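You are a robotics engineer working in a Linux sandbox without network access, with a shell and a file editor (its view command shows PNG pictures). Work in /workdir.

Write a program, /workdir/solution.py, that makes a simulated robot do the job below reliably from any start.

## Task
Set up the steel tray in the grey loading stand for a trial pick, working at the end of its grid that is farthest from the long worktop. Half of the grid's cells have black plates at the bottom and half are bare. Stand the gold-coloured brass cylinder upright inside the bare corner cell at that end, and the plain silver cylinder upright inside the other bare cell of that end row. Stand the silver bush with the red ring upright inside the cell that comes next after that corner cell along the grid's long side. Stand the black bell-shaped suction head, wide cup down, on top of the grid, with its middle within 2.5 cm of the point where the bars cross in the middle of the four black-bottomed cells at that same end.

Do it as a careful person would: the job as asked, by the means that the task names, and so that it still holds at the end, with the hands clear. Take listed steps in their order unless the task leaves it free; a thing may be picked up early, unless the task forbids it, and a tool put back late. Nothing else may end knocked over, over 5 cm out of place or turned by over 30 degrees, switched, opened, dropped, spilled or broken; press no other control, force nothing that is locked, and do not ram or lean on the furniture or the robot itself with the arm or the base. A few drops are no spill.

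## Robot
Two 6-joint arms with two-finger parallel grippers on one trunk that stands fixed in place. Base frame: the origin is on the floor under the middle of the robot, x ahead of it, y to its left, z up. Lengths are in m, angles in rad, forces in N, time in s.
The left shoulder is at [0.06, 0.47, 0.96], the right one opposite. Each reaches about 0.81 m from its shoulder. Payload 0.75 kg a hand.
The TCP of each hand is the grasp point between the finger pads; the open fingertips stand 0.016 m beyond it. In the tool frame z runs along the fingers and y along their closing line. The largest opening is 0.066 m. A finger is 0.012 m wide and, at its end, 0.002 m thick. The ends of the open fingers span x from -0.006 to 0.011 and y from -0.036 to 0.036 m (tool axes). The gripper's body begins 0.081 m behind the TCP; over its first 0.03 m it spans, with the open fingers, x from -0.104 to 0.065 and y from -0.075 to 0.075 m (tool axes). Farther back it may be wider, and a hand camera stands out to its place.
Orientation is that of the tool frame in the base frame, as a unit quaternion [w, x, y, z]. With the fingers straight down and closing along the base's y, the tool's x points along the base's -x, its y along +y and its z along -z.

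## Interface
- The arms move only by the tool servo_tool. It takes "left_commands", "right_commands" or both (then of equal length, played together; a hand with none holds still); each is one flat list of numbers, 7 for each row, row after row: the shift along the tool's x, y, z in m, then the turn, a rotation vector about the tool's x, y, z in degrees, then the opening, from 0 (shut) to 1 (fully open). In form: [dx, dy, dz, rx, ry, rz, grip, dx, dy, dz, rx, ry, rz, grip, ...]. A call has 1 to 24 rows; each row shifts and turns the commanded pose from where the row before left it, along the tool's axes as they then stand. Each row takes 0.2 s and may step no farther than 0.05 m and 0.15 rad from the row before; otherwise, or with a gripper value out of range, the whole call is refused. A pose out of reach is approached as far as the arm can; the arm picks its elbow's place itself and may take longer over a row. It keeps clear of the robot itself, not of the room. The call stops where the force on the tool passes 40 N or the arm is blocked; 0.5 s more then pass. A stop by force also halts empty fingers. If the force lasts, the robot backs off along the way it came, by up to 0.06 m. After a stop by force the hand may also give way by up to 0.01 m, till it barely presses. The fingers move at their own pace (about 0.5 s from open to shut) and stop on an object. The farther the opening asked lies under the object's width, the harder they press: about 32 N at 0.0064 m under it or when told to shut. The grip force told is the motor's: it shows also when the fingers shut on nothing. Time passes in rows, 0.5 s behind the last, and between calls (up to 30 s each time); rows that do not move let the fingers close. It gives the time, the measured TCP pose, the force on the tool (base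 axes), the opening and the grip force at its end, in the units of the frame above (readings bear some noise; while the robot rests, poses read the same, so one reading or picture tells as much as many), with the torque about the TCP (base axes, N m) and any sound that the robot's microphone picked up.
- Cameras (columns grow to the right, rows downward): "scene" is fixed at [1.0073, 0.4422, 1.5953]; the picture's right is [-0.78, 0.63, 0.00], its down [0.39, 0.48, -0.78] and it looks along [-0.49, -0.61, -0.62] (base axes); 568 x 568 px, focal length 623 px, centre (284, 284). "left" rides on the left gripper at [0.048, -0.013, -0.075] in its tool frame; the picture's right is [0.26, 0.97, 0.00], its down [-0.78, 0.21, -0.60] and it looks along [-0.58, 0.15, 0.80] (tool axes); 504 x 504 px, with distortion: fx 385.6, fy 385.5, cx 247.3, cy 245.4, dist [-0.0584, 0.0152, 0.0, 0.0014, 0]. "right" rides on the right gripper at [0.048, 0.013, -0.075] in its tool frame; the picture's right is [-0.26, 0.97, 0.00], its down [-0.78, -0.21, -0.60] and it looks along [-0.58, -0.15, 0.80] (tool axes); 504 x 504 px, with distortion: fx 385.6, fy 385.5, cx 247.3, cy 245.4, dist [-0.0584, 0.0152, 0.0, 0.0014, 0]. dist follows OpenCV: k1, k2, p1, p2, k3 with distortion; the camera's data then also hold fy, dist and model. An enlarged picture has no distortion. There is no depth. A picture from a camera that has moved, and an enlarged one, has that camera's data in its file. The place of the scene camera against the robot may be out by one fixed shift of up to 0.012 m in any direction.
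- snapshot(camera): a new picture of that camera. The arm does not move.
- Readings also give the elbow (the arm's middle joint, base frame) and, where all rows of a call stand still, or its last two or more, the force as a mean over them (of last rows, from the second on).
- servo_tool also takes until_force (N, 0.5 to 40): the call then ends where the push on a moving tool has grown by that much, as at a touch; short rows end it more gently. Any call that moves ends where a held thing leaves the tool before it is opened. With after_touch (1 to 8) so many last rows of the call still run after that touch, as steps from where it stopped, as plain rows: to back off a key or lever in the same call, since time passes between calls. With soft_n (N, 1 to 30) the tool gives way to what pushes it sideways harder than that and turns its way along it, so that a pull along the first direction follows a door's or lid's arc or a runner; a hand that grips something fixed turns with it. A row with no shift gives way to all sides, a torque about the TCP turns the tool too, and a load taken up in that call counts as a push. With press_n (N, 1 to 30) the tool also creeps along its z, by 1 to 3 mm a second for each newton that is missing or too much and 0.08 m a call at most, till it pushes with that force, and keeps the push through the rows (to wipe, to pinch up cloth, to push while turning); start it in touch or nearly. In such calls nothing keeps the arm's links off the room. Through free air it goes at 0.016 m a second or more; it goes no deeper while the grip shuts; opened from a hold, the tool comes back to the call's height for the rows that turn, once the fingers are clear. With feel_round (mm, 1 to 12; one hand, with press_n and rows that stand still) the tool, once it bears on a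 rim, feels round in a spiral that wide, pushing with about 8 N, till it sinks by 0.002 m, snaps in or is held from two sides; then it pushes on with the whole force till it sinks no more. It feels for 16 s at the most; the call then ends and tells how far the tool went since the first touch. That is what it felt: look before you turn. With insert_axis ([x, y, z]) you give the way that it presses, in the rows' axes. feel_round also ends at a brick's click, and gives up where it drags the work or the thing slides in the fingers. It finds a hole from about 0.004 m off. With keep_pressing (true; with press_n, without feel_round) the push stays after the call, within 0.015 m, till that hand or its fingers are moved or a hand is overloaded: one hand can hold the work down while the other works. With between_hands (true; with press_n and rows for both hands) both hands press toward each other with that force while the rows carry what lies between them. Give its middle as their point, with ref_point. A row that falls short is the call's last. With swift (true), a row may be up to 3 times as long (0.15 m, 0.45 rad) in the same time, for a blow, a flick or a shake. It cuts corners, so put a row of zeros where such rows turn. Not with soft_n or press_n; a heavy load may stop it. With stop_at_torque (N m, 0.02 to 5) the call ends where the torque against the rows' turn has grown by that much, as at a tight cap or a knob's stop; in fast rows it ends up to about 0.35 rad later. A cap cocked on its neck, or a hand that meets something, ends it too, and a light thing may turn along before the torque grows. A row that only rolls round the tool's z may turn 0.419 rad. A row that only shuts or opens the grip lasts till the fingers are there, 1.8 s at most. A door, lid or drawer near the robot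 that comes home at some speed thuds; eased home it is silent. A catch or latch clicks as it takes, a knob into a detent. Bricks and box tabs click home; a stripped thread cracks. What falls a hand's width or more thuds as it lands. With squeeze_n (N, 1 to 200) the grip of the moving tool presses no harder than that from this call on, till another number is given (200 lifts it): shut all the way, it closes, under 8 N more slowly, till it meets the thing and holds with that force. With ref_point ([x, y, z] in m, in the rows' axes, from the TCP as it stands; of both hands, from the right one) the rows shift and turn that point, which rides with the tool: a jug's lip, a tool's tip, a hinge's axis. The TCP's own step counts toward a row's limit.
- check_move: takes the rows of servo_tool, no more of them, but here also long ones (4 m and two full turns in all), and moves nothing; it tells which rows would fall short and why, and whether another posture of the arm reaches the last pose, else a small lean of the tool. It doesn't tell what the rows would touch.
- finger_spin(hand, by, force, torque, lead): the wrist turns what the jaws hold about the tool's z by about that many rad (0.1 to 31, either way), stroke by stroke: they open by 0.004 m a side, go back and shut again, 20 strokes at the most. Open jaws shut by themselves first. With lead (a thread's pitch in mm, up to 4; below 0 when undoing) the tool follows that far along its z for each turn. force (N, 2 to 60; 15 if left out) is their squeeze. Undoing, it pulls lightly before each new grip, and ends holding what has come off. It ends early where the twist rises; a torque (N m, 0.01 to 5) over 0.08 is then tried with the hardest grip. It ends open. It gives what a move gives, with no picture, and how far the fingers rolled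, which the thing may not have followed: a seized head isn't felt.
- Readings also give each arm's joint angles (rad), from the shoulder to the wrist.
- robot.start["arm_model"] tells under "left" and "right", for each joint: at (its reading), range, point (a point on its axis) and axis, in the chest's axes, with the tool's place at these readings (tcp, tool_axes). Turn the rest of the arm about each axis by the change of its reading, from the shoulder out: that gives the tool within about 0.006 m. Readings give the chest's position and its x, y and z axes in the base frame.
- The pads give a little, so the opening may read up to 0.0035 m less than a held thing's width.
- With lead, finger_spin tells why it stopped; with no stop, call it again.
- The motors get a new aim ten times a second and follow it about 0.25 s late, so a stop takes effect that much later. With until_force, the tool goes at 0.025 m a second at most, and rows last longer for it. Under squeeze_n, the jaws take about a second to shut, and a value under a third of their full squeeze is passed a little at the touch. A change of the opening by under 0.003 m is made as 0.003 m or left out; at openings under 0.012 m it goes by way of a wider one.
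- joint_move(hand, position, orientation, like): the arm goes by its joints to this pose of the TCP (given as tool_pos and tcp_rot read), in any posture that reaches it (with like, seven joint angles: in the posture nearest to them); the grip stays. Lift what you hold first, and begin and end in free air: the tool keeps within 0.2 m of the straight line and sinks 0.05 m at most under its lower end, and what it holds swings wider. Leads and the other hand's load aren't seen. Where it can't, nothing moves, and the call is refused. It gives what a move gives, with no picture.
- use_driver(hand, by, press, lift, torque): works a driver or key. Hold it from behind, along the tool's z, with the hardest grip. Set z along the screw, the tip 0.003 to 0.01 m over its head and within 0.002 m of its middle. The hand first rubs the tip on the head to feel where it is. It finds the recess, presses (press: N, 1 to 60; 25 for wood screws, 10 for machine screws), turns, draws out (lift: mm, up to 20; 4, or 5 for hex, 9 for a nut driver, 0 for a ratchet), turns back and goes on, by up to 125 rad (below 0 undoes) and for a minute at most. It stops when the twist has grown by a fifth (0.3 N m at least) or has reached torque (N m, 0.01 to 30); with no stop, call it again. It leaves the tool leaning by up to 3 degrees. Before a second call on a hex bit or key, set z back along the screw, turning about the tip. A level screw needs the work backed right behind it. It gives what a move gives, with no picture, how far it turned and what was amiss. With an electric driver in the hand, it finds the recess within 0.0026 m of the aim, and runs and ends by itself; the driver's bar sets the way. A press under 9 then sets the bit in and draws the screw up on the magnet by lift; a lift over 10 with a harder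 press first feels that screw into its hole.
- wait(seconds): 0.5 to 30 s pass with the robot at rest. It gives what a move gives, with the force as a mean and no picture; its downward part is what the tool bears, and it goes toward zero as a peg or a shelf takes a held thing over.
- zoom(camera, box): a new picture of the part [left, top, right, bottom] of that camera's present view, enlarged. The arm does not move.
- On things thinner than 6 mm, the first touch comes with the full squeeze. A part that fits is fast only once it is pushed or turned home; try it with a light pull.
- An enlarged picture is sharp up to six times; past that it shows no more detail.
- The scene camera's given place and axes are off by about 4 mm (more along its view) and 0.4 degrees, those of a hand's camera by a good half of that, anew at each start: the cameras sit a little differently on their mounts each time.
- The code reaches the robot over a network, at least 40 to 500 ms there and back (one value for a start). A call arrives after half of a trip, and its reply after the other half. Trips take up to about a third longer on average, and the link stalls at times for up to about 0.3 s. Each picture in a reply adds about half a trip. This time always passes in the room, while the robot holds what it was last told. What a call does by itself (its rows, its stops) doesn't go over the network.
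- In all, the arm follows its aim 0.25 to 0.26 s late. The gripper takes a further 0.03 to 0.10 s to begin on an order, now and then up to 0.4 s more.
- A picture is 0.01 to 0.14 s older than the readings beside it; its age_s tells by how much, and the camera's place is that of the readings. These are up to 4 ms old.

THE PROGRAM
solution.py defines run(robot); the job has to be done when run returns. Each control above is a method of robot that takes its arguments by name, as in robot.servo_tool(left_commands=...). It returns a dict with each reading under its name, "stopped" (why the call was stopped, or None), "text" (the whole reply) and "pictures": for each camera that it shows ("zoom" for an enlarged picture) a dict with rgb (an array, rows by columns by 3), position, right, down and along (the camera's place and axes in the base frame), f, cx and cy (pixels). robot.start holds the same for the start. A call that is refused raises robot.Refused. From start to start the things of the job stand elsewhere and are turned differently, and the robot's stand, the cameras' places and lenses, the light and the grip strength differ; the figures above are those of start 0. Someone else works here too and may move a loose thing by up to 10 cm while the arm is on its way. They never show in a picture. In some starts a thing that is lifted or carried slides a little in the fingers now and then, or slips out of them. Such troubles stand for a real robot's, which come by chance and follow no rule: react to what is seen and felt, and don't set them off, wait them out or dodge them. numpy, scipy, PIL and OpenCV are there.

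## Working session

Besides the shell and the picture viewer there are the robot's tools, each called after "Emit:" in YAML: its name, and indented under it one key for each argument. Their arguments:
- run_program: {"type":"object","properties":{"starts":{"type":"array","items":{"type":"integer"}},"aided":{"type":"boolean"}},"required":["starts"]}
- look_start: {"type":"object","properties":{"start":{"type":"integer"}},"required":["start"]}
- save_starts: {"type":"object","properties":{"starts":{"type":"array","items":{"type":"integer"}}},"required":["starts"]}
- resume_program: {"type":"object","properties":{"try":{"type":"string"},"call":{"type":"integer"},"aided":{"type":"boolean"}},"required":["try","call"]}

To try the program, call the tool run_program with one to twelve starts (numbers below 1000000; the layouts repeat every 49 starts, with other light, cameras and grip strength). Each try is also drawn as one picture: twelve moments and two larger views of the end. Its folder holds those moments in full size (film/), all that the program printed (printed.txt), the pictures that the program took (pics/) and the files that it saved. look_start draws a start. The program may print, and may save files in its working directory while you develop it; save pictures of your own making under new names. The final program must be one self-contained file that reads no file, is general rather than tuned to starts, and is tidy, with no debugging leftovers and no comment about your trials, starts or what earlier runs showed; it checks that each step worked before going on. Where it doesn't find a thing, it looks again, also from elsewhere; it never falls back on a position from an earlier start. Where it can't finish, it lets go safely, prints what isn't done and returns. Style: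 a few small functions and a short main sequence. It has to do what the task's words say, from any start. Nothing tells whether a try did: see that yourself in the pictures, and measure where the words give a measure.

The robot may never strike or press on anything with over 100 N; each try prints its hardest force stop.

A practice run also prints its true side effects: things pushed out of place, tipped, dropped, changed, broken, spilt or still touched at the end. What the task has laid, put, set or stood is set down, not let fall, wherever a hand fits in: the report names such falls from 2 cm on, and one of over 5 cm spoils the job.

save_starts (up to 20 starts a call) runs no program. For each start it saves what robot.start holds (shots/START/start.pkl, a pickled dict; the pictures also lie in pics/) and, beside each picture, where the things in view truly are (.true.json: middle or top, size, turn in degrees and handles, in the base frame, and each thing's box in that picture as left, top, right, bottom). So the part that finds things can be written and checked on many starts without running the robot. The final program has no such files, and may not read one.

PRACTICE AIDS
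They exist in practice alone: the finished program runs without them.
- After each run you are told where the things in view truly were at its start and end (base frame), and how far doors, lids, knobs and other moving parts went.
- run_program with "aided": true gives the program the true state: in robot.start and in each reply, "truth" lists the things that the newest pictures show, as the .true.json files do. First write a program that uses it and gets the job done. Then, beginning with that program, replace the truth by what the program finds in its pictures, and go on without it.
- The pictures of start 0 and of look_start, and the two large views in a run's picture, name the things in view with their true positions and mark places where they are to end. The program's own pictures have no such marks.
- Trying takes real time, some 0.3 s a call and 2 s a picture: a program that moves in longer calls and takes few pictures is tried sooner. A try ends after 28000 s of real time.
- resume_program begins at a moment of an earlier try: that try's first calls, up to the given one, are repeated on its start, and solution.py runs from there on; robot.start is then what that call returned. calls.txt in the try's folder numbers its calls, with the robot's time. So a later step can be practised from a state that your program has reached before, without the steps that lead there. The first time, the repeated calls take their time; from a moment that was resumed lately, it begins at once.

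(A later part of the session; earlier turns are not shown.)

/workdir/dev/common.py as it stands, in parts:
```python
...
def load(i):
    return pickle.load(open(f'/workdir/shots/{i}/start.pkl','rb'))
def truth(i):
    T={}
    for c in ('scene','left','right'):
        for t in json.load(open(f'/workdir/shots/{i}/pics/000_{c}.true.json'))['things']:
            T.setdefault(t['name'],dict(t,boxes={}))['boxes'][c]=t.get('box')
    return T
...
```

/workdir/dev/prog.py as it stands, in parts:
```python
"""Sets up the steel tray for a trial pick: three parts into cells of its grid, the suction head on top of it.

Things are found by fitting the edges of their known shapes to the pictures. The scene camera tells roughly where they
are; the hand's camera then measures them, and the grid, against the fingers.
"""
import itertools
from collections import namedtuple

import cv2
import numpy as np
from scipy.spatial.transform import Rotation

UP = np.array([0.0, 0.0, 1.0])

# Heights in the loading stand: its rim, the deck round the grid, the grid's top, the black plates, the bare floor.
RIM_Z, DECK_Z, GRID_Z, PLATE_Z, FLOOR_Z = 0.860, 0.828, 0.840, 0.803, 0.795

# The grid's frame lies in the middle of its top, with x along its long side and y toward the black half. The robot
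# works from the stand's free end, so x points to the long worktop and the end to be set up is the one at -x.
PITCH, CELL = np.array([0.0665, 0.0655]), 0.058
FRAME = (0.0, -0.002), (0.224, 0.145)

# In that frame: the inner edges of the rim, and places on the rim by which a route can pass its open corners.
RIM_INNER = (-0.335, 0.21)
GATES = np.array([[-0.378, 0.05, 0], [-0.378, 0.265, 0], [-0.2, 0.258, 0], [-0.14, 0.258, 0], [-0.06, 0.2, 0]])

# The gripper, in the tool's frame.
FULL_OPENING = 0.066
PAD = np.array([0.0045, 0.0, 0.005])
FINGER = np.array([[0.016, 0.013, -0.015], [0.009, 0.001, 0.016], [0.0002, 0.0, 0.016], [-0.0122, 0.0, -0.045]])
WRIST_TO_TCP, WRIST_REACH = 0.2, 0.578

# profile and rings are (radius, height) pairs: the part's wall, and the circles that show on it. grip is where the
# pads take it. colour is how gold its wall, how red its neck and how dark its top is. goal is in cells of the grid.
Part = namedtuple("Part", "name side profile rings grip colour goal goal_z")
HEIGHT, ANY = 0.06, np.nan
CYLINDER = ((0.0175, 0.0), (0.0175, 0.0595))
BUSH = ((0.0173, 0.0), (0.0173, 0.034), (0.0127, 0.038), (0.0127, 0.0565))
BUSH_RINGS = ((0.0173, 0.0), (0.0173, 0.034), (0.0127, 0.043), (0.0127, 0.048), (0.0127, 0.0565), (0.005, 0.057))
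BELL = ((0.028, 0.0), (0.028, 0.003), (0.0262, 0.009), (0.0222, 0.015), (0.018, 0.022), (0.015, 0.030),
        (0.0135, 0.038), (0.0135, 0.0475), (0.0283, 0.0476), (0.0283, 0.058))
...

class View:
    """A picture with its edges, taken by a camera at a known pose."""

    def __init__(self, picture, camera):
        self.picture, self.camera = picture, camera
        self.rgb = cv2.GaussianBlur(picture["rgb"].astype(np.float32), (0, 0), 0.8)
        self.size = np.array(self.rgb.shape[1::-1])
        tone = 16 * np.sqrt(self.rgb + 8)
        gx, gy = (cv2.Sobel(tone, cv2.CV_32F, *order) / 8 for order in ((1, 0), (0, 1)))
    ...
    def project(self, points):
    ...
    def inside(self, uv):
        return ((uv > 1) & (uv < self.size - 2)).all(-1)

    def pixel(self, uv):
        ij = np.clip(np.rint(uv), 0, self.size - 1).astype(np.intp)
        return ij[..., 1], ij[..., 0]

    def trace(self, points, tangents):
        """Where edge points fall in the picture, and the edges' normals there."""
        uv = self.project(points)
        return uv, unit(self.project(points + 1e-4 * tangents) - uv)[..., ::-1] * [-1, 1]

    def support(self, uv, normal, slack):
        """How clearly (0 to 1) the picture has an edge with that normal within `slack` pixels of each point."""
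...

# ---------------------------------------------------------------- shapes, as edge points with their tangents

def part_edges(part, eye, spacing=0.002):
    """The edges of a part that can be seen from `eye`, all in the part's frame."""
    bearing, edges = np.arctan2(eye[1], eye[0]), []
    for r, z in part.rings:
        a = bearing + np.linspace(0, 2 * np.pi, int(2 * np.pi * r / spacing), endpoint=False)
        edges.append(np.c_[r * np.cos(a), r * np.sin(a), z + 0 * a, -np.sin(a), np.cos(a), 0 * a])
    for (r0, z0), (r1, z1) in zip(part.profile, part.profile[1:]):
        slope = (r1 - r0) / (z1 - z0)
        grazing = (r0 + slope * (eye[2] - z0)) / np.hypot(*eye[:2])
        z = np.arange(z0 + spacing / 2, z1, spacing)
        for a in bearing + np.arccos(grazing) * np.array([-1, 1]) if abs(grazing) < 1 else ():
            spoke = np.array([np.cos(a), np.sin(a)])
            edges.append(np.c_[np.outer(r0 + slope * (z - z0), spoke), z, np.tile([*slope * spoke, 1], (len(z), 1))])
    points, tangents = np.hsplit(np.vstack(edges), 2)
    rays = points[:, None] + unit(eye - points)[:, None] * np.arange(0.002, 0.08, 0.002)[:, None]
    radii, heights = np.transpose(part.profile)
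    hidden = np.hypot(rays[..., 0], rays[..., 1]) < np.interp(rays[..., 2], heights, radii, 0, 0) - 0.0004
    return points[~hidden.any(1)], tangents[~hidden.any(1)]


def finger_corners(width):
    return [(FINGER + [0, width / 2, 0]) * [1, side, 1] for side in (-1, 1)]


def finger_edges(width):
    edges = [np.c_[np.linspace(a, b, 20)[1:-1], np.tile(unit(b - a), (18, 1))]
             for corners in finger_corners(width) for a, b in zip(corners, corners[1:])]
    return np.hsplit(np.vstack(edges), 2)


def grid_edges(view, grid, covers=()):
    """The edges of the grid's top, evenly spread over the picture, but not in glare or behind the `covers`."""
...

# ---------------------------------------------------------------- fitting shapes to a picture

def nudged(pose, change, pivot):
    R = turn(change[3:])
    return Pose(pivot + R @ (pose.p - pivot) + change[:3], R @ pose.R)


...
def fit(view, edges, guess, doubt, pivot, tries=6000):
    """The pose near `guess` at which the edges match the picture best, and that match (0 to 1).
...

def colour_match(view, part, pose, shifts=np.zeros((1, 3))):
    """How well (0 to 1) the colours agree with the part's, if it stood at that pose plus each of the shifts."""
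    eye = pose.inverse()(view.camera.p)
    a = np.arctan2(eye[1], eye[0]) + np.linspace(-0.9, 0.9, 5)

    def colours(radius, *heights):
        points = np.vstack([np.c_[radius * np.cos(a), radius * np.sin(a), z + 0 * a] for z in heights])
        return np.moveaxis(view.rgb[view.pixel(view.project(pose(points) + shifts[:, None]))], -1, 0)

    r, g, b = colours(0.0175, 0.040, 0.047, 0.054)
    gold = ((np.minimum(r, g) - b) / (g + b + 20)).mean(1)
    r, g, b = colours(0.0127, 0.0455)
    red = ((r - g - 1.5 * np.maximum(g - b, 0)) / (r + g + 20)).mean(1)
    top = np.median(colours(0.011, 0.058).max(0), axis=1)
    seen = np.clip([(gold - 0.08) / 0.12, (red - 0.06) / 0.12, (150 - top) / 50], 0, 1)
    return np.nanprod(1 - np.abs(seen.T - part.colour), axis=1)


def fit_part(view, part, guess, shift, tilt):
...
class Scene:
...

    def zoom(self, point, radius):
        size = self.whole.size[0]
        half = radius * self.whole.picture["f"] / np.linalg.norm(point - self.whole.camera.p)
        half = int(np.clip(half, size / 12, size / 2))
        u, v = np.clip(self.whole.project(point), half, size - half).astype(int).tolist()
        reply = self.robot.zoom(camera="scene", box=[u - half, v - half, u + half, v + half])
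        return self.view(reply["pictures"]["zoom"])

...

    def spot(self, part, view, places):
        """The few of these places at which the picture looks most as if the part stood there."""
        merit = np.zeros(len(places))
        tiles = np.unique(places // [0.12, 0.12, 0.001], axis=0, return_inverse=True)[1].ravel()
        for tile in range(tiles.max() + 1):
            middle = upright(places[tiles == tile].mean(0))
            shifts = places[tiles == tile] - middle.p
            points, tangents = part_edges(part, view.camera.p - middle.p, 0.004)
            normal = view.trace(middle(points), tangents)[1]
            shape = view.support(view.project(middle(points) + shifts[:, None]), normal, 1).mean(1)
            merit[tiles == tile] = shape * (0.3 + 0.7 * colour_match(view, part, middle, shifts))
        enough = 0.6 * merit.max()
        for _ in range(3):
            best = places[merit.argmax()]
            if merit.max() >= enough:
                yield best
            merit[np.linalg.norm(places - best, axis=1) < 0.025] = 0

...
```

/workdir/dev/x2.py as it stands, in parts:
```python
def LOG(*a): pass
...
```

```bash
cd /workdir/dev; python - <<'E'
src=open('prog_v2.py').read()
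def between(a,b): 
    i=src.index(a); return src[i:src.index(b,i)]
view=between('class View:','# ---------------------------------------------------------------- shapes')
shapes=between('def part_edges','# ---------------------------------------------------------------- fitting')
fitting=between('def nudged','def colour_match')
tray=between('    def zoom(self','    def spot(self')
head='''"""Sets up the steel tray for a trial pick: three parts into cells of its grid, the suction head on top of it.

Things are found by fitting the edges of their known shapes to the pictures. The scene camera tells roughly where they
are; the hand's camera then measures them, and the grid, against the fingers. A part that cannot go straight to its
place, because it has fallen over or stands too far out, is first stood up on the rim of the stand.
"""
import itertools
from collections import Counter, namedtuple

import cv2
import numpy as np
from scipy.spatial.transform import Rotation

UP = np.array([0.0, 0.0, 1.0])

# Heights in the loading stand: its rim, the guide bars, the grid's top, the deck round the grid, the cells' floor.
RIM_Z, BAR_Z, GRID_Z, DECK_Z, FLOOR_Z = 0.860, 0.845, 0.840, 0.830, 0.795
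PLATE_Z = 0.803

# The grid's frame lies in the middle of its top, with x along its long side and y toward the black half. The robot
# works from the stand's free end, so x points to the long worktop and the end to be set up is the one at -x.
PITCH, CELL = np.array([0.0665, 0.0655]), 0.058
FRAME = (0.0, -0.002), (0.224, 0.145)

# In that frame: the inner edges of the rim and the guide bars, and places by which a route passes the open corners.
RIM_X, RIM_Y, BAR_Y = -0.33, 0.22, 0.20
GATES = np.array([[-0.378, 0.05, 0], [-0.378, 0.265, 0], [-0.2, 0.258, 0], [-0.14, 0.258, 0], [-0.06, 0.2, 0]])

# The gripper, in the tool's frame: the middle of the pads, a finger's outline, the body as boxes (with a margin), and
# the side from which it comes to a part so that its camera sees that part.
FULL_OPENING = 0.066
PAD = np.array([0.0045, 0.0, 0.005])
FINGER = np.array([[0.016, 0.013, -0.015], [0.009, 0.001, 0.016], [0.0002, 0.0, 0.016], [-0.0122, 0.0, -0.045]])
BODY = (((-0.042, -0.085, -0.11), (0.042, 0.085, -0.071)), ((0.055, -0.03, -0.11), (0.073, 0.03, -0.073)),
        ((-0.115, -0.035, -0.16), (-0.055, 0.035, -0.09)))
BACK = np.array([0.4, 0.0, -1.35])
ARM_LENGTH, WRIST_TO_TCP, EASY_TILT = 0.606, 0.2, np.radians(22)

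# profile and rings are (radius, height) pairs: the part's wall, and the circles that show on it. grip is where the
# pads take it. colour is how gold its wall, how red its neck and how dark it is. goal is in cells of the grid.
Part = namedtuple("Part", "name side profile rings grip colour goal goal_z")
MIDDLE, ANY = UP * 0.03, np.nan
CYLINDER = ((0.0175, 0.0), (0.0175, 0.0595))
BUSH = ((0.0173, 0.0), (0.0173, 0.034), (0.0127, 0.038), (0.0127, 0.0565))
BUSH_RINGS = ((0.005, 0.0), *BUSH[:2], (0.0127, 0.043), (0.0127, 0.048), (0.0127, 0.0565), (0.005, 0.057))
BELL = ((0.028, 0.0), (0.028, 0.003), (0.0262, 0.009), (0.0222, 0.015), (0.018, 0.022), (0.015, 0.030),
        (0.0135, 0.038), (0.0135, 0.0475), (0.0283, 0.0476), (0.0283, 0.058))
BELL_RINGS = ((0.028, 0.002), (0.0283, 0.0477), (0.0283, 0.058), (0.0062, 0.0635))
PARTS = (
    Part("brass cylinder", "right", CYLINDER, CYLINDER, 0.050, (1, ANY, ANY), (-2.5, -1.5), FLOOR_Z),
    Part("silver cylinder", "right", CYLINDER, CYLINDER, 0.050, (0, 0, 0), (-2.5, -0.5), FLOOR_Z),
    Part("red-ringed bush", "right", BUSH, BUSH_RINGS, 0.0515, (ANY, 1, ANY), (-1.5, -1.5), FLOOR_Z),
    Part("suction head", "left", BELL, BELL_RINGS, 0.049, (ANY, ANY, 1), (-2.0, 1.0), GRID_Z),
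)

# A fit counts from MATCH on. A cost from IMPOSSIBLE on rules a posture out. TRIES is how often a part is gone for.
MATCH, IMPOSSIBLE, TRIES = 0.35, 100, 12


class Trouble(Exception):
    """A step did not work out."""


# ---------------------------------------------------------------- geometry

def turn(rotation_vector):
    return Rotation.from_rotvec(rotation_vector).as_matrix()


def spin_between(R, S):
    return Rotation.from_matrix(R.T @ S).as_rotvec()


def unit(v):
    return v / (np.linalg.norm(v, axis=-1, keepdims=True) + 1e-12)


def level(v):
    return v * [1, 1, 0]


def lattice(*ranges):
    return np.array(np.meshgrid(*ranges, indexing="ij")).reshape(len(ranges), -1).T


def align(a, b):
    """The smallest turn that takes direction a to b."""
    return turn(unit(np.cross(a, b) + [1e-9, 0, 0]) * np.arccos(np.clip(a @ b, -1, 1)))


def tool_axes(heading, tilt):
    """The tool's axes with the fingers down, then tilted toward that heading with the hand's camera underneath."""
    return Rotation.from_euler("ZY", np.stack(np.broadcast_arrays(heading, np.pi - tilt), -1)).as_matrix()


class Pose(namedtuple("Pose", "p R")):
    """A place and its axes; `a @ b` chains two of them, and calling one carries points out of its frame."""

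    def __call__(self, points):
        return points @ self.R.T + self.p

    def __matmul__(self, other):
        return Pose(self(other.p), self.R @ other.R)

    def inverse(self):
        return Pose(-self.p @ self.R, self.R.T)

    @property
    def axis(self):
        return self.R[:, 2]


def upright(p):
    return Pose(np.array(p, float), np.eye(3))


def posed(middle, axis):
    """The pose of a part, whose origin is its foot, from its middle and its axis."""
    return Pose(middle - MIDDLE[2] * axis, align(UP, axis))


def camera_pose(picture):
    axes = np.array([picture[k] for k in ("right", "down", "along")]).T
    return Pose(np.array(picture["position"], float), Rotation.from_matrix(axes).as_matrix())


# ---------------------------------------------------------------- pictures

'''
shapes_head='''# ---------------------------------------------------------------- shapes

def radius_at(part, height):
    radii, heights = np.transpose(part.profile)
    return np.interp(height, heights, radii, 0, 0)


def part_solid(part, spacing):
    points = lattice(*[np.arange(-0.03, 0.031, spacing)] * 2, np.arange(0, 0.06, spacing))
    return points[np.hypot(points[:, 0], points[:, 1]) < radius_at(part, points[:, 2])]


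def gripper_solid(width):
    depth, across, outer, side = lattice(np.geomspace(0.012, 0.1, 9) - 0.012, (-1, 1), (0, 1), (-1, 1)).T
    fingers = np.c_[PAD[0] + across * (0.005 + 0.22 * depth), side * (width / 2 + outer * (0.003 + 0.3 * depth)),
                    0.017 - depth]
    boxes = [lattice(*[np.linspace(a, b, int((b - a) / 0.03) + 2) for a, b in zip(*box)]) for box in BODY]
    return np.vstack([fingers, *boxes])


'''
shapes=shapes.replace('''    radii, heights = np.transpose(part.profile)
    hidden = np.hypot(rays[..., 0], rays[..., 1]) < np.interp(rays[..., 2], heights, radii, 0, 0) - 0.0004
''','''    hidden = np.hypot(rays[..., 0], rays[..., 1]) < radius_at(part, rays[..., 2]) - 0.0004
''').replace('The edges of a part that can be seen from `eye`, all in the part\'s frame.','The edges of a part that can be seen from `eye`, as points and tangents, all in the part\'s frame.')
terrain='''class Terrain:
    """How high the stand, and the given parts on it, rise at each place."""
    STEP, SIZE = 0.002, 600

    def __init__(self, grid, poses):
        self.grid = grid
        xy = (np.moveaxis(np.indices((self.SIZE, self.SIZE)), 0, -1) - self.SIZE // 2) * self.STEP
        rim = (xy[..., 0] < RIM_X) | (np.abs(xy[..., 1]) > RIM_Y)
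        cell = ((np.abs(xy % PITCH - PITCH / 2) < CELL / 2) & (np.abs(xy) < [3, 2] * PITCH)).all(-1)
        frame = (np.abs(xy - FRAME[0]) < FRAME[1]).all(-1)
        self.map = np.select([rim, np.abs(xy[..., 1]) > BAR_Y, cell, frame], [RIM_Z, BAR_Z, FLOOR_Z, GRID_Z], DECK_Z)
        for part, pose in poses.items():
            points = pose(part_solid(part, 0.0015))
            np.maximum.at(self.map, self.index(points), points[:, 2])

    def index(self, points):
        ij = np.rint(self.grid.inverse()(points) / self.STEP).astype(np.intp) + self.SIZE // 2
        return ij[..., 0].clip(0, self.SIZE - 1), ij[..., 1].clip(0, self.SIZE - 1)

    def height(self, points, margin=0.0):
        """The greatest height within the margin round each point."""
        around = unit(lattice((-1, 0, 1), (-1, 0, 1), [0])) * margin if margin else [0]
        return np.max([self.map[self.index(points + d)] for d in around], 0)

    def gap(self, solid, margin=0.0):
        return (solid[..., 2] - self.height(solid, margin)).min(-1)


# ---------------------------------------------------------------- fitting shapes to a picture

'''
parts='''def fit_part(view, part, pose, doubt):
    """The part's pose near the given one, which may be off by `doubt` (m), and how well its edges match there."""
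    doubt = np.r_[np.broadcast_to(doubt, 3), [8 * np.max(doubt)] * 3]
    for share, tries in ((1.0, 6000), (0.5, 600), (0.3, 300)):
        points, tangents = part_edges(part, pose.inverse()(view.camera.p))
        shown = view.inside(view.project(pose(points)))
        pose, match = fit(view, (points[shown], tangents[shown]), pose, share * doubt, pose(UP * 0.04), tries)
    return pose, match


def colour_match(view, part, pose, shifts=np.zeros((1, 3))):
    """How well (0 to 1) the colours agree with the part's, if it were at that pose plus each of the shifts."""
    eye = pose.inverse()(view.camera.p)
    a = np.arctan2(eye[1], eye[0]) + np.linspace(-0.9, 0.9, 5)

    def colours(*rings):
        points = np.vstack([np.c_[r * np.cos(a), r * np.sin(a), z + 0 * a] for r, z in rings])
        return np.moveaxis(view.rgb[view.pixel(view.project(pose(points) + shifts[:, None]))], -1, 0)

    wall = colours(*[(radius_at(part, z), z) for z in (0.026, 0.040, 0.047, 0.054)])
    r, g, b = wall[..., 5:]
    gold = ((np.minimum(r, g) - b) / (g + b + 20)).mean(1)
    r, g, b = colours((0.0127, 0.0455))
    red = ((r - g - 1.5 * np.maximum(g - b, 0)) / (r + g + 20)).mean(1)
    light = np.maximum(np.median(colours((0.011, 0.058)).max(0), 1), 1.6 * np.median(wall.max(0), 1))
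    seen = np.clip([(gold - 0.08) / 0.12, (red - 0.06) / 0.12, (150 - light) / 50], 0, 1)
    return np.nanprod(1 - np.abs(seen.T - part.colour), axis=1)


Sighting = namedtuple("Sighting", "sure pose")


def recognise(view, part, guess, doubt):
    """Like fit_part, but the colours count as well."""
    pose, match = fit_part(view, part, guess, doubt)
    LOG('recognise', part.name, pose(MIDDLE), pose.axis.round(2), match, colour_match(view, part, pose)[0])
    return Sighting(match * colour_match(view, part, pose)[0], pose)


def surest(sightings):
    return max(sightings, key=lambda sighting: sighting.sure, default=Sighting(0.0, None))


def spot(view, part, middles, axes=UP[None]):
    """The few poses, out of these middles and axes, at which the picture looks most as if the part were there."""
    slack = int(np.ceil(0.0013 * view.picture["f"] / np.linalg.norm(middles.mean(0) - view.camera.p) - 0.3))
    merit = np.zeros((len(middles), len(axes)))
    tiles = np.unique((middles - middles.min(0)) // 0.12, axis=0, return_inverse=True)[1].ravel()
    for tile, k in itertools.product(range(tiles.max() + 1), range(len(axes))):
        pose = posed(middles[tiles == tile].mean(0), axes[k])
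        shifts = middles[tiles == tile] - pose(MIDDLE)
        points, tangents = part_edges(part, pose.inverse()(view.camera.p), 0.004)
        normal = view.trace(pose(points), tangents @ pose.R.T)[1]
        shape = view.support(view.project(pose(points) + shifts[:, None]), normal, slack).mean(1)
        merit[tiles == tile, k] = shape * (0.3 + 0.7 * colour_match(view, part, pose, shifts))
    enough = 0.6 * merit.max()
    for _ in range(4):
        i, k = np.unravel_index(merit.argmax(), merit.shape)
        if merit[i, k] >= enough:
            yield posed(middles[i], axes[k])
        merit[np.ix_(np.linalg.norm(middles - middles[i], axis=1) < 0.025, axes @ axes[k] > 0.85)] = 0


def recognise_fallen(view, part, near):
    """Finds the part near that point, whichever way it lies."""
    z = np.linspace(1, -1, 500)[:275 if part.profile == CYLINDER else None]
    bearing = np.arange(len(z)) * np.pi * (3 - np.sqrt(5))
    axes = np.c_[np.sqrt(1 - z * z) * np.cos(bearing), np.sqrt(1 - z * z) * np.sin(bearing), z]
    middles = near + lattice(*[np.arange(-0.026, 0.027, 0.002)] * 2, [0]) @ view.camera.R.T
    best = surest(recognise(view, part, guess, 0.008) for guess in spot(view, part, middles, axes))
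    return surest([best, recognise(view, part, best.pose, 0.012)])


# ---------------------------------------------------------------- the scene camera

class Scene:
    """The fixed camera. It finds the grid first, which also tells how far its own height is off."""

    def __init__(self, robot):
        self.robot, self.shift = robot, np.zeros(3)
        self.refresh()
        self.grid = self.find_grid()
        self.before, self.poses = self.whole, {}

    def view(self, picture):
        return View(picture, upright(self.shift) @ camera_pose(picture))

    def refresh(self):
        self.whole = self.view(self.robot.snapshot(camera="scene")["pictures"]["scene"])

'''
tray=tray.replace('> 0.35','> MATCH')
rest='''    def places(self, step):
        """Where the middle of a part can be on the stand."""
        places = self.grid(lattice(np.arange(-0.45, 0.25, step), np.arange(-0.34, 0.34, step), [0]))
        return level(places) + np.outer(Terrain(self.grid, {}).height(places), UP) + MIDDLE

    def rim_places(self):
        places = self.places(0.002)
        return places[places[:, 2] > RIM_Z + 0.01] * [1, 1, 0] + UP * RIM_Z + MIDDLE

    def inspect(self, part, guess):
        return recognise(self.zoom(guess(MIDDLE), 0.07), part, guess, (0.005, 0.005, 0))

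    def where_it_was(self, part):
        return [self.inspect(part, self.poses[part])] if part in self.poses else []

    def on_the_rim(self, part):
        return [self.inspect(part, guess) for guess in spot(self.whole, part, self.rim_places())]

    def where_it_changed(self, part):
        change = np.abs(np.sqrt(self.whole.rgb + 8) - np.sqrt(self.before.rgb + 8)).max(2)
        places = self.places(0.005)
        uv = self.whole.project(places)
        merit = cv2.GaussianBlur(np.clip(change - 0.3, 0, 1), (0, 0), 8)[self.whole.pixel(uv)] * self.whole.inside(uv)
        for _ in range(8):
            near = places[merit.argmax()]
            if merit.max() > 0.4:
                LOG('change', near, merit.max())
                yield recognise_fallen(self.zoom(near, 0.07), part, near)
            merit[np.linalg.norm((places - near) * [1, 1, 2], axis=1) < 0.05] = 0

    def find(self, part, searches):
        """Tries these searches till one is sure of the part; notes its pose, and tells whether it was found."""
        best = surest([])
        for search in searches:
            if best.sure < MATCH + 0.1:
                best = surest([best, *search(part)])
        if best.sure > MATCH:
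            self.poses[part] = best.pose
        return best.sure > MATCH

    def terrain(self, without):
        return Terrain(self.grid, {part: pose for part, pose in self.poses.items() if part is not without})

    def goal(self, part):
        return upright(self.grid(np.array([*PITCH * part.goal, part.goal_z - GRID_Z])))

    def in_place(self, part):
        pose = self.poses.get(part)
        return bool(pose) and pose.axis[2] > 0.99 and np.abs(pose.p - self.goal(part).p).max() < 0.014


# ---------------------------------------------------------------- an arm

class Hand:
    """One arm with its camera. Its poses are the motors' readings, put right by what the camera saw of the grid."""

    def __init__(self, robot, side):
        self.robot, self.side, self.opening = robot, side, FULL_OPENING
        self.shoulder = np.add(robot.start["chest position"], robot.start["arm_model"][side]["point"][1])
        self.offset, self.twist, self.mount_error = np.zeros(3), np.eye(3), upright([0, 0, 0])
        self.surveyed = False
        self.read(robot.start)
        self.command = self.reading
        self.mount = self.reading.inverse() @ camera_pose(robot.start["pictures"][side])

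    def read(self, reply):
        w, x, y, z = reply[self.side + "_tcp_rot"]
        self.reading = Pose(np.array(reply[self.side + "_tool_pos"]), Rotation.from_quat([x, y, z, w]).as_matrix())
        self.width = reply[self.side + "_gripper_width"]

    @property
    def pose(self):
        return Pose(self.reading.p + self.offset, self.reading.R @ self.twist)

    @property
    def aim(self):
        return self.command.p + self.offset

    def outward(self, point):
        return unit(level(point - self.shoulder))

    def distance(self, point):
        return np.linalg.norm(level(point - self.shoulder), axis=-1)

    def leaning(self, point, tilt):
        out = self.outward(point)
        return tool_axes(np.arctan2(out[..., 1], out[..., 0]), tilt)

    def effort(self, p, R):
        """What these tool poses cost: their turn from the easiest posture, and the arm's stretch.

        The wrist can neither be straight nor bend over backward, nor roll all the way round.
        """
        fingers = R @ self.twist[2]
        wrist = p - self.offset - WRIST_TO_TCP * fingers - self.shoulder
        reach = np.linalg.norm(wrist, axis=-1)
        forearm_slope = np.arcsin(wrist[..., 2] / reach) - np.arccos(np.minimum(reach / ARM_LENGTH, 1))
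        ahead, down = (fingers * unit(level(wrist))).sum(-1), -fingers[..., 2]
        bent = ahead * np.sin(forearm_slope) + down * np.cos(forearm_slope)
        straight = ahead * np.cos(forearm_slope) - down * np.sin(forearm_slope)
        angle = np.arccos(np.clip(((self.leaning(p, EASY_TILT) * R).sum((-2, -1)) - 1) / 2, -1, 1))
        barred = (reach > 0.595) | (bent < 0.12) | (straight > 0.965) | (straight < -0.4) | (angle > 2.3)
        return angle + 40 * np.maximum(reach - 0.575, 0) + IMPOSSIBLE * barred

    def posture(self, point, tilt=EASY_TILT):
        """The tool's axes at that point, leaning outward as nearly by `tilt` as the arm can."""
        tilts = np.radians(np.arange(10, 65))
        R = self.leaning(point, tilts)
        return R[np.argmin(self.effort(point, R) + 2 * np.abs(tilts - tilt))]

    def servo(self, rows, **how):
        """Plays the rows; tells whether the arm could follow them all."""
        reply = self.robot.servo_tool(**{self.side + "_commands": np.ravel(rows).tolist()}, **how)
        self.read(reply)
        if reply["stopped"] or "out of reach" in reply["text"]:
            LOG('SHORT', [line for line in reply["text"].split("\\n") if "out of reach" in line])
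            self.command = self.reading
        if reply["stopped"]:
            raise Trouble(reply["stopped"])
        return "out of reach" not in reply["text"]

    def move(self, p, R=None, opening=None, step=0.03):
        """Moves the aim along a straight line. The soft arm comes to rest up to a centimetre or two off it."""
        start = self.command
        self.command = Pose(p - self.offset, start.R if R is None else R @ self.twist.T)
        self.opening = self.opening if opening is None else min(opening, FULL_OPENING)
        shift, spin = self.command.p - start.p, spin_between(start.R, self.command.R)
        n = int(max(np.linalg.norm(shift) / step, np.linalg.norm(spin) / 0.11)) + 1
        rows = [[*shift @ start.R @ turn(spin * i / n) / n, *np.degrees(spin / n), self.opening / FULL_OPENING]
                for i in range(n)]
        return all(self.servo(rows[first:first + 24]) for first in range(0, n, 24))

    def shift(self, by, **how):
        self.move(self.aim + by, **how)

    def grip(self, opening):
        self.move(self.aim, opening=opening)

    def rise(self, z):
        """Goes straight up till the tool is at least that high."""
        if self.pose.p[2] < z:
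            self.move(level(self.aim) + UP * (z + 0.012) + 0.002 * self.outward(self.aim), step=0.012)
        for _ in range(3):
            if self.pose.p[2] < z - 0.004:
                self.shift(UP * (z - self.pose.p[2]), step=0.012)

    def touch_down(self, steps):
        """Sinks till the tool lags behind its aim, because what it holds has met the ground; then eases off."""
        lag = self.pose.p[2] - self.aim[2]
        for _ in range(steps):
            self.shift(-UP * 0.004)
            LOG('touch', self.pose.p, self.pose.p[2] - self.aim[2])
            if self.pose.p[2] - self.aim[2] > lag + 0.0045:
                break
        self.move(level(self.aim) + UP * (self.pose.p[2] - 0.002))

    def park(self):
        spot = self.shoulder * [1, 0.9, 1] + [0.21, 0, 0.11]
        R = self.leaning(spot, 0.2)
        self.rise(RIM_Z + 0.11 + 0.03 * np.linalg.norm(spin_between(self.pose.R, self.posture(self.pose.p))))
        if not self.move(spot, R, FULL_OPENING, step=0.04):
            x, y, z, w = Rotation.from_matrix(R).as_quat().tolist()
            self.read(self.robot.joint_move(hand=self.side, position=spot.tolist(), orientation=[w, x, y, z]))
            self.command = Pose(spot, R)

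    def look(self):
        picture = self.robot.snapshot(camera=self.side)["pictures"][self.side]
        self.reading = camera_pose(picture) @ self.mount.inverse()
        return View(picture, self.pose @ self.mount_error @ self.mount)

    def find_fingers(self, view):
        """Learns from the open fingers in the picture how the camera really sits on the hand."""
        seen, match = fit(view, finger_edges(self.width), self.pose, [0.003] * 6, self.pose.p)
        LOG('fingers', (self.pose.inverse() @ seen).p, match)
        if match > MATCH:
            self.mount_error = seen.inverse() @ self.pose @ self.mount_error
            view.camera = self.pose @ self.mount_error @ self.mount
        return match > MATCH

    def find_grid(self, view, grid, doubt, covers=()):
        """Learns from the grid in the picture where the hand really is."""
        behind = np.array([[0.03, 0.04, -0.06], [-0.015, 0.03, -0.06]])
        fingers = [self.pose(np.vstack([corners, (behind + [0, self.width / 2, 0]) * [1, side, 1]]))
                   for side, corners in zip((-1, 1), finger_corners(self.width))]
        edges = grid_edges(view, grid, [*fingers, *covers])
        seen, match = fit(view, edges, grid, [doubt] * 3 + [5 * doubt] * 3, self.pose.p, int(5e8 * doubt ** 2))
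        true = grid @ seen.inverse() @ self.pose
        LOG('grid', true.p - self.pose.p, np.degrees(spin_between(self.pose.R, true.R)).round(1), match, len(edges[0]))
        if match > MATCH:
            self.offset, self.twist = true.p - self.reading.p, self.reading.R.T @ true.R
            view.camera = self.pose @ self.mount_error @ self.mount
        return match > MATCH

    def hover(self, point, back=0.09, height=0.15):
        """Looks at a point from above and behind."""
        spot = level(point) - back * self.outward(point) + UP * (max(point[2] - 0.03, GRID_Z) + height)
        self.move(spot + UP * 0.025, self.posture(spot + UP * 0.03), FULL_OPENING)
        self.move(spot)
        return self.look()


# ---------------------------------------------------------------- looking with the hands

def survey(hand, scene):
    """Looks at the grid with the empty hand, to learn how far its readings are off."""
    goal = scene.goal(next(part for part in PARTS if part.side == hand.side))
    for back, height in ((0.09, 0.15), (0.13, 0.18), (0.06, 0.13)):
        if not hand.surveyed:
            view = hand.hover(goal.p, back, height)
            hand.surveyed = hand.find_fingers(view) and hand.find_grid(view, scene.grid, 0.01)
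    if not hand.surveyed:
        raise Trouble("the hand's camera did not find the grid")


def along_the_rim(hand, scene, part):
    """Looks for a part along the hand's side of the rim."""
    survey(hand, scene)
    places = scene.rim_places()
    for x, y in ((-0.38, 0.02), (-0.38, 0.2), (-0.22, 0.27), (-0.04, 0.27)):
        middle = scene.grid(np.array([x, np.copysign(y, hand.shoulder[1]), 0.05]))
        view = hand.hover(middle, 0.16, 0.17)
        near = places[np.linalg.norm(places - middle, axis=1) < 0.13]
        yield surest(recognise(view, part, guess, (0.005, 0.005, 0.003)) for guess in spot(view, part, near))
    hand.park()


def find_parts(hands, scene, parts):
    """Finds these parts anew; those that are nowhere to be seen are struck from the scene."""
    scene.refresh()
    for part in parts:
        if not (scene.find(part, [scene.where_it_was, scene.on_the_rim, scene.where_it_changed])
                or scene.find(part, [lambda lost: along_the_rim(hands[lost.side], scene, lost)])):
            scene.poses.pop(part, None)
    if all(part in scene.poses for part in parts):
        scene.before = scene.whole


def examine(hand, scene, part):
    """Measures a part that is not standing on the rim from close by."""
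    view = hand.hover(scene.poses[part](MIDDLE), 0.1, 0.12)
    hand.find_grid(view, scene.grid, 0.005)
    scene.find(part, [lambda _: [recognise_fallen(view, part, scene.poses[part](MIDDLE))]])


def sight(hand, part, guess, doubt):
    """The part's pose as the hand's camera sees it."""
    pose, match = fit_part(hand.look(), part, guess, doubt)
    LOG('sight', part.name, pose(MIDDLE) - guess(MIDDLE), np.degrees(np.cross(guess.axis, pose.axis)).round(1), match)
    if match < MATCH:
        raise Trouble("it is not where it was expected")
    return pose


# ---------------------------------------------------------------- planning a move

# A grip: the height on the part at which the pads lie, the fingers' opening before it, and the angles between the
# fingers and the part's downward direction that it allows. A plan takes a part from `start` to `target` in one grip.
Grip = namedtuple("Grip", "height opening angles cost")
Plan = namedtuple("Plan", "cost grip angle start pick_axes target place_axes")


def grips(part):
    foot, top = 2 * part.profile[0][0], 2 * part.profile[-1][0]
    from_above, from_below = np.radians(np.arange(-94, 95, 2)), np.radians(np.arange(90, 271, 4))
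    return (Grip(part.grip, min(top + 0.02, FULL_OPENING), from_above, 0.0),
            Grip(part.grip + 0.005, top + 0.009, from_above, 0.6), Grip(0.008, foot + 0.01, from_below, 0.0))


def easiest_postures(hand, terrain, grip, opening, middle, frame, tilts):
    """For each of the grip's angles, the cheapest way round to hold a part there: cost, tool's axes, part's axis."""
    angles, headings = lattice(np.arange(len(tilts)), np.radians(np.arange(0, 360, 10))).T
    angles = angles.astype(int)
    R = frame @ tool_axes(headings, tilts[angles])
    axis = -(R * np.c_[np.sin(grip.angles), 0 * tilts, np.cos(grip.angles)][angles, None]).sum(-1)
    p = middle + (grip.height - MIDDLE[2]) * axis - R @ PAD
    cost = np.max([hand.effort(p + d, R) for d in (0, UP * 0.035, 0.06 * R @ BACK + UP * 0.02)], 0)
    free = cost < IMPOSSIBLE
    solid = gripper_solid(opening) @ R[free].transpose(0, 2, 1) + p[free, None]
    gap = np.min([terrain.gap(solid + d * R[free, None] @ BACK) for d in (0, 0.012, 0.025, 0.05)], 0)
    cost[free] += 60 * np.maximum(0.003 - gap, 0) + IMPOSSIBLE * (gap < -0.003)
    best = cost.reshape(len(tilts), -1).argmin(1) + np.arange(len(tilts)) * 36
    return cost[best], R[best], axis[best]


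def best_plan(hand, terrain, part, pose, feet, lying):
    """The cheapest way to take the part and to stand it, or lay it, on one of these places."""
    starts = [pose, posed(pose(MIDDLE), -pose.axis)][:2 if part.profile == CYLINDER and pose.axis[2] < 0.5 else 1]
    plans = []
    for grip in grips(part):
        picks = [easiest_postures(hand, terrain, grip, grip.opening, start(MIDDLE), start.R, grip.angles)
                 for start in starts]
        tilts = grip.angles - lying * np.sign(np.sin(grip.angles)) * np.pi / 2
        for foot in feet if min(pick[0].min() for pick in picks) < IMPOSSIBLE else ():
            middle = foot + (UP * part.profile[0][0] if lying else MIDDLE)
            width = 2 * part.profile[-1 if grip.height > MIDDLE[2] else 0][0]
            costs, R, axis = easiest_postures(hand, terrain, grip, width + 0.006, middle, np.eye(3), tilts)
            for start, (pick_costs, pick_R, _) in zip(starts, picks):
                total = pick_costs + costs + grip.cost + 2 * np.linalg.norm(middle - pose.p)
                k = total.argmin()
                plans.append(Plan(total[k], grip, grip.angles[k], start, pick_R[k], posed(middle, axis[k]), R[k]))
    return min(plans, key=lambda plan: plan.cost, default=None)


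def plan_move(hand, owner, scene, part):
    """Plans to put the part in its place; failing that, to stand it or lay it on the rim within its owner's reach."""
    terrain, pose = scene.terrain(without=part), scene.poses[part]
    line = [(-0.385, y) for y in np.arange(-0.24, 0.25, 0.06)] + list(lattice(np.arange(-0.34, -0.1, 0.05), (-0.27, 0.27)))
    rim = scene.grid(np.c_[line, [RIM_Z - GRID_Z] * len(line)])
    rim = rim[(np.abs(owner.distance(rim) - 0.48) < 0.12) & (terrain.height(rim, 0.03) + terrain.height(rim, 0.06) < 2 * RIM_Z + 0.01)]
    for feet, lying in (([scene.goal(part).p], False), (rim, False), (rim, True))[hand is not owner:]:
        plan = best_plan(hand, terrain, part, pose, feet, lying)
        if plan and plan.cost < IMPOSSIBLE:
            LOG('plan', plan.cost, plan.grip.height, np.degrees(plan.angle), 'pick', plan.pick_axes[:, 2].round(2), plan.pick_axes[:, 0].round(2), 'to', plan.target.p, plan.target.axis.round(2), plan.place_axes[:, 2].round(2))
            return plan
    raise Trouble("the fingers cannot get at it")


def plan_route(hand, scene, terrain, part, start, end):
    """Places some 5 cm apart, on a way that keeps off the stand's open corners and the other parts."""
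    def sampled(corners):
        legs = [np.linspace(a, b, int(np.linalg.norm(b - a) / 0.005) + 2)[1:] for a, b in zip(corners, corners[1:])]
        return np.vstack([corners[0], *legs])

    def cost(points):
        x, y, _ = scene.grid.inverse()(points).T
        hole = (x > RIM_X - 0.02) & (x < -0.285 + 0.55 * (np.abs(y) - 0.07)) & (np.abs(y) > 0.07)
        blocked = terrain.height(points, part.profile[0][0] + 0.012) > RIM_Z + 0.005
        return (1 + 6 * (hole & (np.abs(y) < RIM_Y + 0.015)) + 15 * blocked).sum()

    gates = scene.grid(GATES * [1, np.sign(hand.shoulder[1]), 1])
    vias = [via for n in range(3) for via in itertools.permutations(gates, n)]
    points = min((sampled(level(np.array([start, *via, end]))) for via in vias), key=cost)
    return points[np.linspace(0, len(points) - 1, max(len(points) // 11, 1) + 2).astype(int)]


# ---------------------------------------------------------------- the steps of a move

def pick(hand, part, plan):
    """Takes the part, and gives its pose in the tool's frame."""
    pose, R, hold = plan.start, plan.pick_axes, UP * plan.grip.height
    hand.move(pose(hold) + R @ (0.07 * BACK - PAD) + UP * 0.06, R, plan.grip.opening)
    hand.move(pose(hold) + R @ (0.045 * BACK - PAD), R, step=0.02)
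    pose = sight(hand, part, pose, 0.01)
    R = align(plan.start.axis, pose.axis) @ R
    for _ in range(4):
        hand.shift(pose(hold) + R @ (0.022 * BACK - PAD) - hand.pose.p, R=R, step=0.015)
        before, pose = pose, sight(hand, part, pose, 0.004)
        if np.linalg.norm(pose(hold) - before(hold)) < 0.006:
            break
    for _ in range(3):
        miss = pose(hold) - hand.pose(PAD)
        if np.linalg.norm(miss) > 0.0015:
            hand.shift(miss, step=0.01)
    LOG('miss', pose(hold) - hand.pose(PAD))
    hand.grip(0)
    if abs(hand.width - 2 * part.profile[-1 if hold[2] > MIDDLE[2] else 0][0]) > 0.006:
        raise Trouble("the fingers did not close on it")
    held = hand.pose.inverse() @ sight(hand, part, pose, 0.004)
    LOG('held', held(hold) - PAD, hand.width)
    if np.linalg.norm(held(hold) - PAD) > 0.008:
        raise Trouble("the grip is askew")
    return held


def carry(hand, scene, part, held, plan):
    """Brings the part over its target, low above the stand, and turns it on the way as it is to be set down."""
    terrain = scene.terrain(without=part)
    route = plan_route(hand, scene, terrain, part, hand.pose(held(MIDDLE)), plan.target(MIDDLE))
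    tilt = np.clip(plan.angle, EASY_TILT, 2 * EASY_TILT)
    turns = [hand.pose.R, *[hand.posture(place + UP * (RIM_Z + 0.075), tilt) for place in route[1:-1]],
             align(plan.place_axes @ held.axis, plan.target.axis) @ plan.place_axes]
    stops = [Pose(place - level(R @ held(MIDDLE)), R) for place, R in zip(route, turns)]
    solid = np.vstack([held(part_solid(part, 0.005)), gripper_solid(hand.width)])

    def safe_height(a, b):
        spin = spin_between(a.R, b.R)
        swept = np.vstack([Pose(a.p + t * (b.p - a.p), a.R @ turn(t * spin))(solid) for t in np.linspace(0, 1, 12)])
        return 0.02 + 0.012 * max(np.linalg.norm(spin) - 0.3, 0) - terrain.gap(swept, 0.012)

    legs = [safe_height(a, b) for a, b in zip(stops, stops[1:])]
    hand.rise(legs[0])
    for stop, height in zip(stops[1:], np.maximum(legs, [*legs[1:], 0])):
        by = stop.p + UP * height - hand.pose.p
        # Friction holds a rising arm below its aim, and lets go of it as soon as the arm reaches outward.
        if by @ hand.outward(stop.p) > 0.005 and by[2] < 0.01:
            by[2] -= max(hand.aim[2] - hand.pose.p[2] - 0.004, 0)
        hand.shift(by, R=stop.R, step=0.016)
        LOG('carry', hand.pose.p - stop.p - UP * height, stop.p + UP * height, hand.pose.p[2] - hand.aim[2])


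def line_up(hand, scene, part, held, target):
    """Measures how the part now sits in the fingers and where the hand is, and turns the part as its target asks."""
    view = hand.look()
    pose, match = fit_part(view, part, hand.pose @ held, 0.01)
    LOG('inhand', (hand.pose.inverse() @ pose)(MIDDLE) - held(MIDDLE), np.degrees(np.cross(pose.axis, (hand.pose @ held).axis)).round(1), match)
    if match < MATCH:
        raise Trouble("it is not seen in the fingers")
    held = hand.pose.inverse() @ pose
    hand.find_grid(view, scene.grid, 0.005, [pose(part_solid(part, 0.005))])
    axis = hand.pose.R @ held.axis
    LOG('lean', np.degrees(np.cross(axis, target.axis)).round(1))
    if axis @ target.axis < np.cos(0.05):
        hand.shift(UP * 0.005, R=align(axis, target.axis) @ hand.command.R @ hand.twist)
    return held


def set_down(hand, scene, part, held, target):
    """Lowers the part onto its target till it rests there, and lets go."""
    start = hand.pose.p[2]
    for _ in range(3):
        held = line_up(hand, scene, part, held, target)
        drop = hand.pose(held(MIDDLE))[2] - target(MIDDLE)[2]
        for height in np.arange(0.005, drop - 0.003, 0.012)[::-1]:
            miss = target(MIDDLE) + UP * height - hand.pose(held(MIDDLE))
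            if miss[2] < -0.03:
                break
            hand.shift(miss, step=0.008)
            LOG('down', hand.pose(held(MIDDLE)) - target(MIDDLE), height, hand.pose.p[2] - hand.aim[2])
        else:
            hand.touch_down(10)
        if hand.pose(held(MIDDLE))[2] < target(MIDDLE)[2] + 0.022:
            return let_go(hand)
        hand.rise(start)
    raise Trouble("something is in its way")


def let_go(hand):
    hand.grip(hand.width + 0.009)
    hand.rise(hand.pose.p[2] + 0.035)


def move_part(hands, scene, part):
    """Takes the part one move nearer to its place; tells whether it has been set down there."""
    owner, pose = hands[part.side], scene.poses[part]
    hand = min(hands.values(), key=lambda h: min(h.distance(pose.p), 1) * (h is not owner or h.distance(pose.p) > 0.72))
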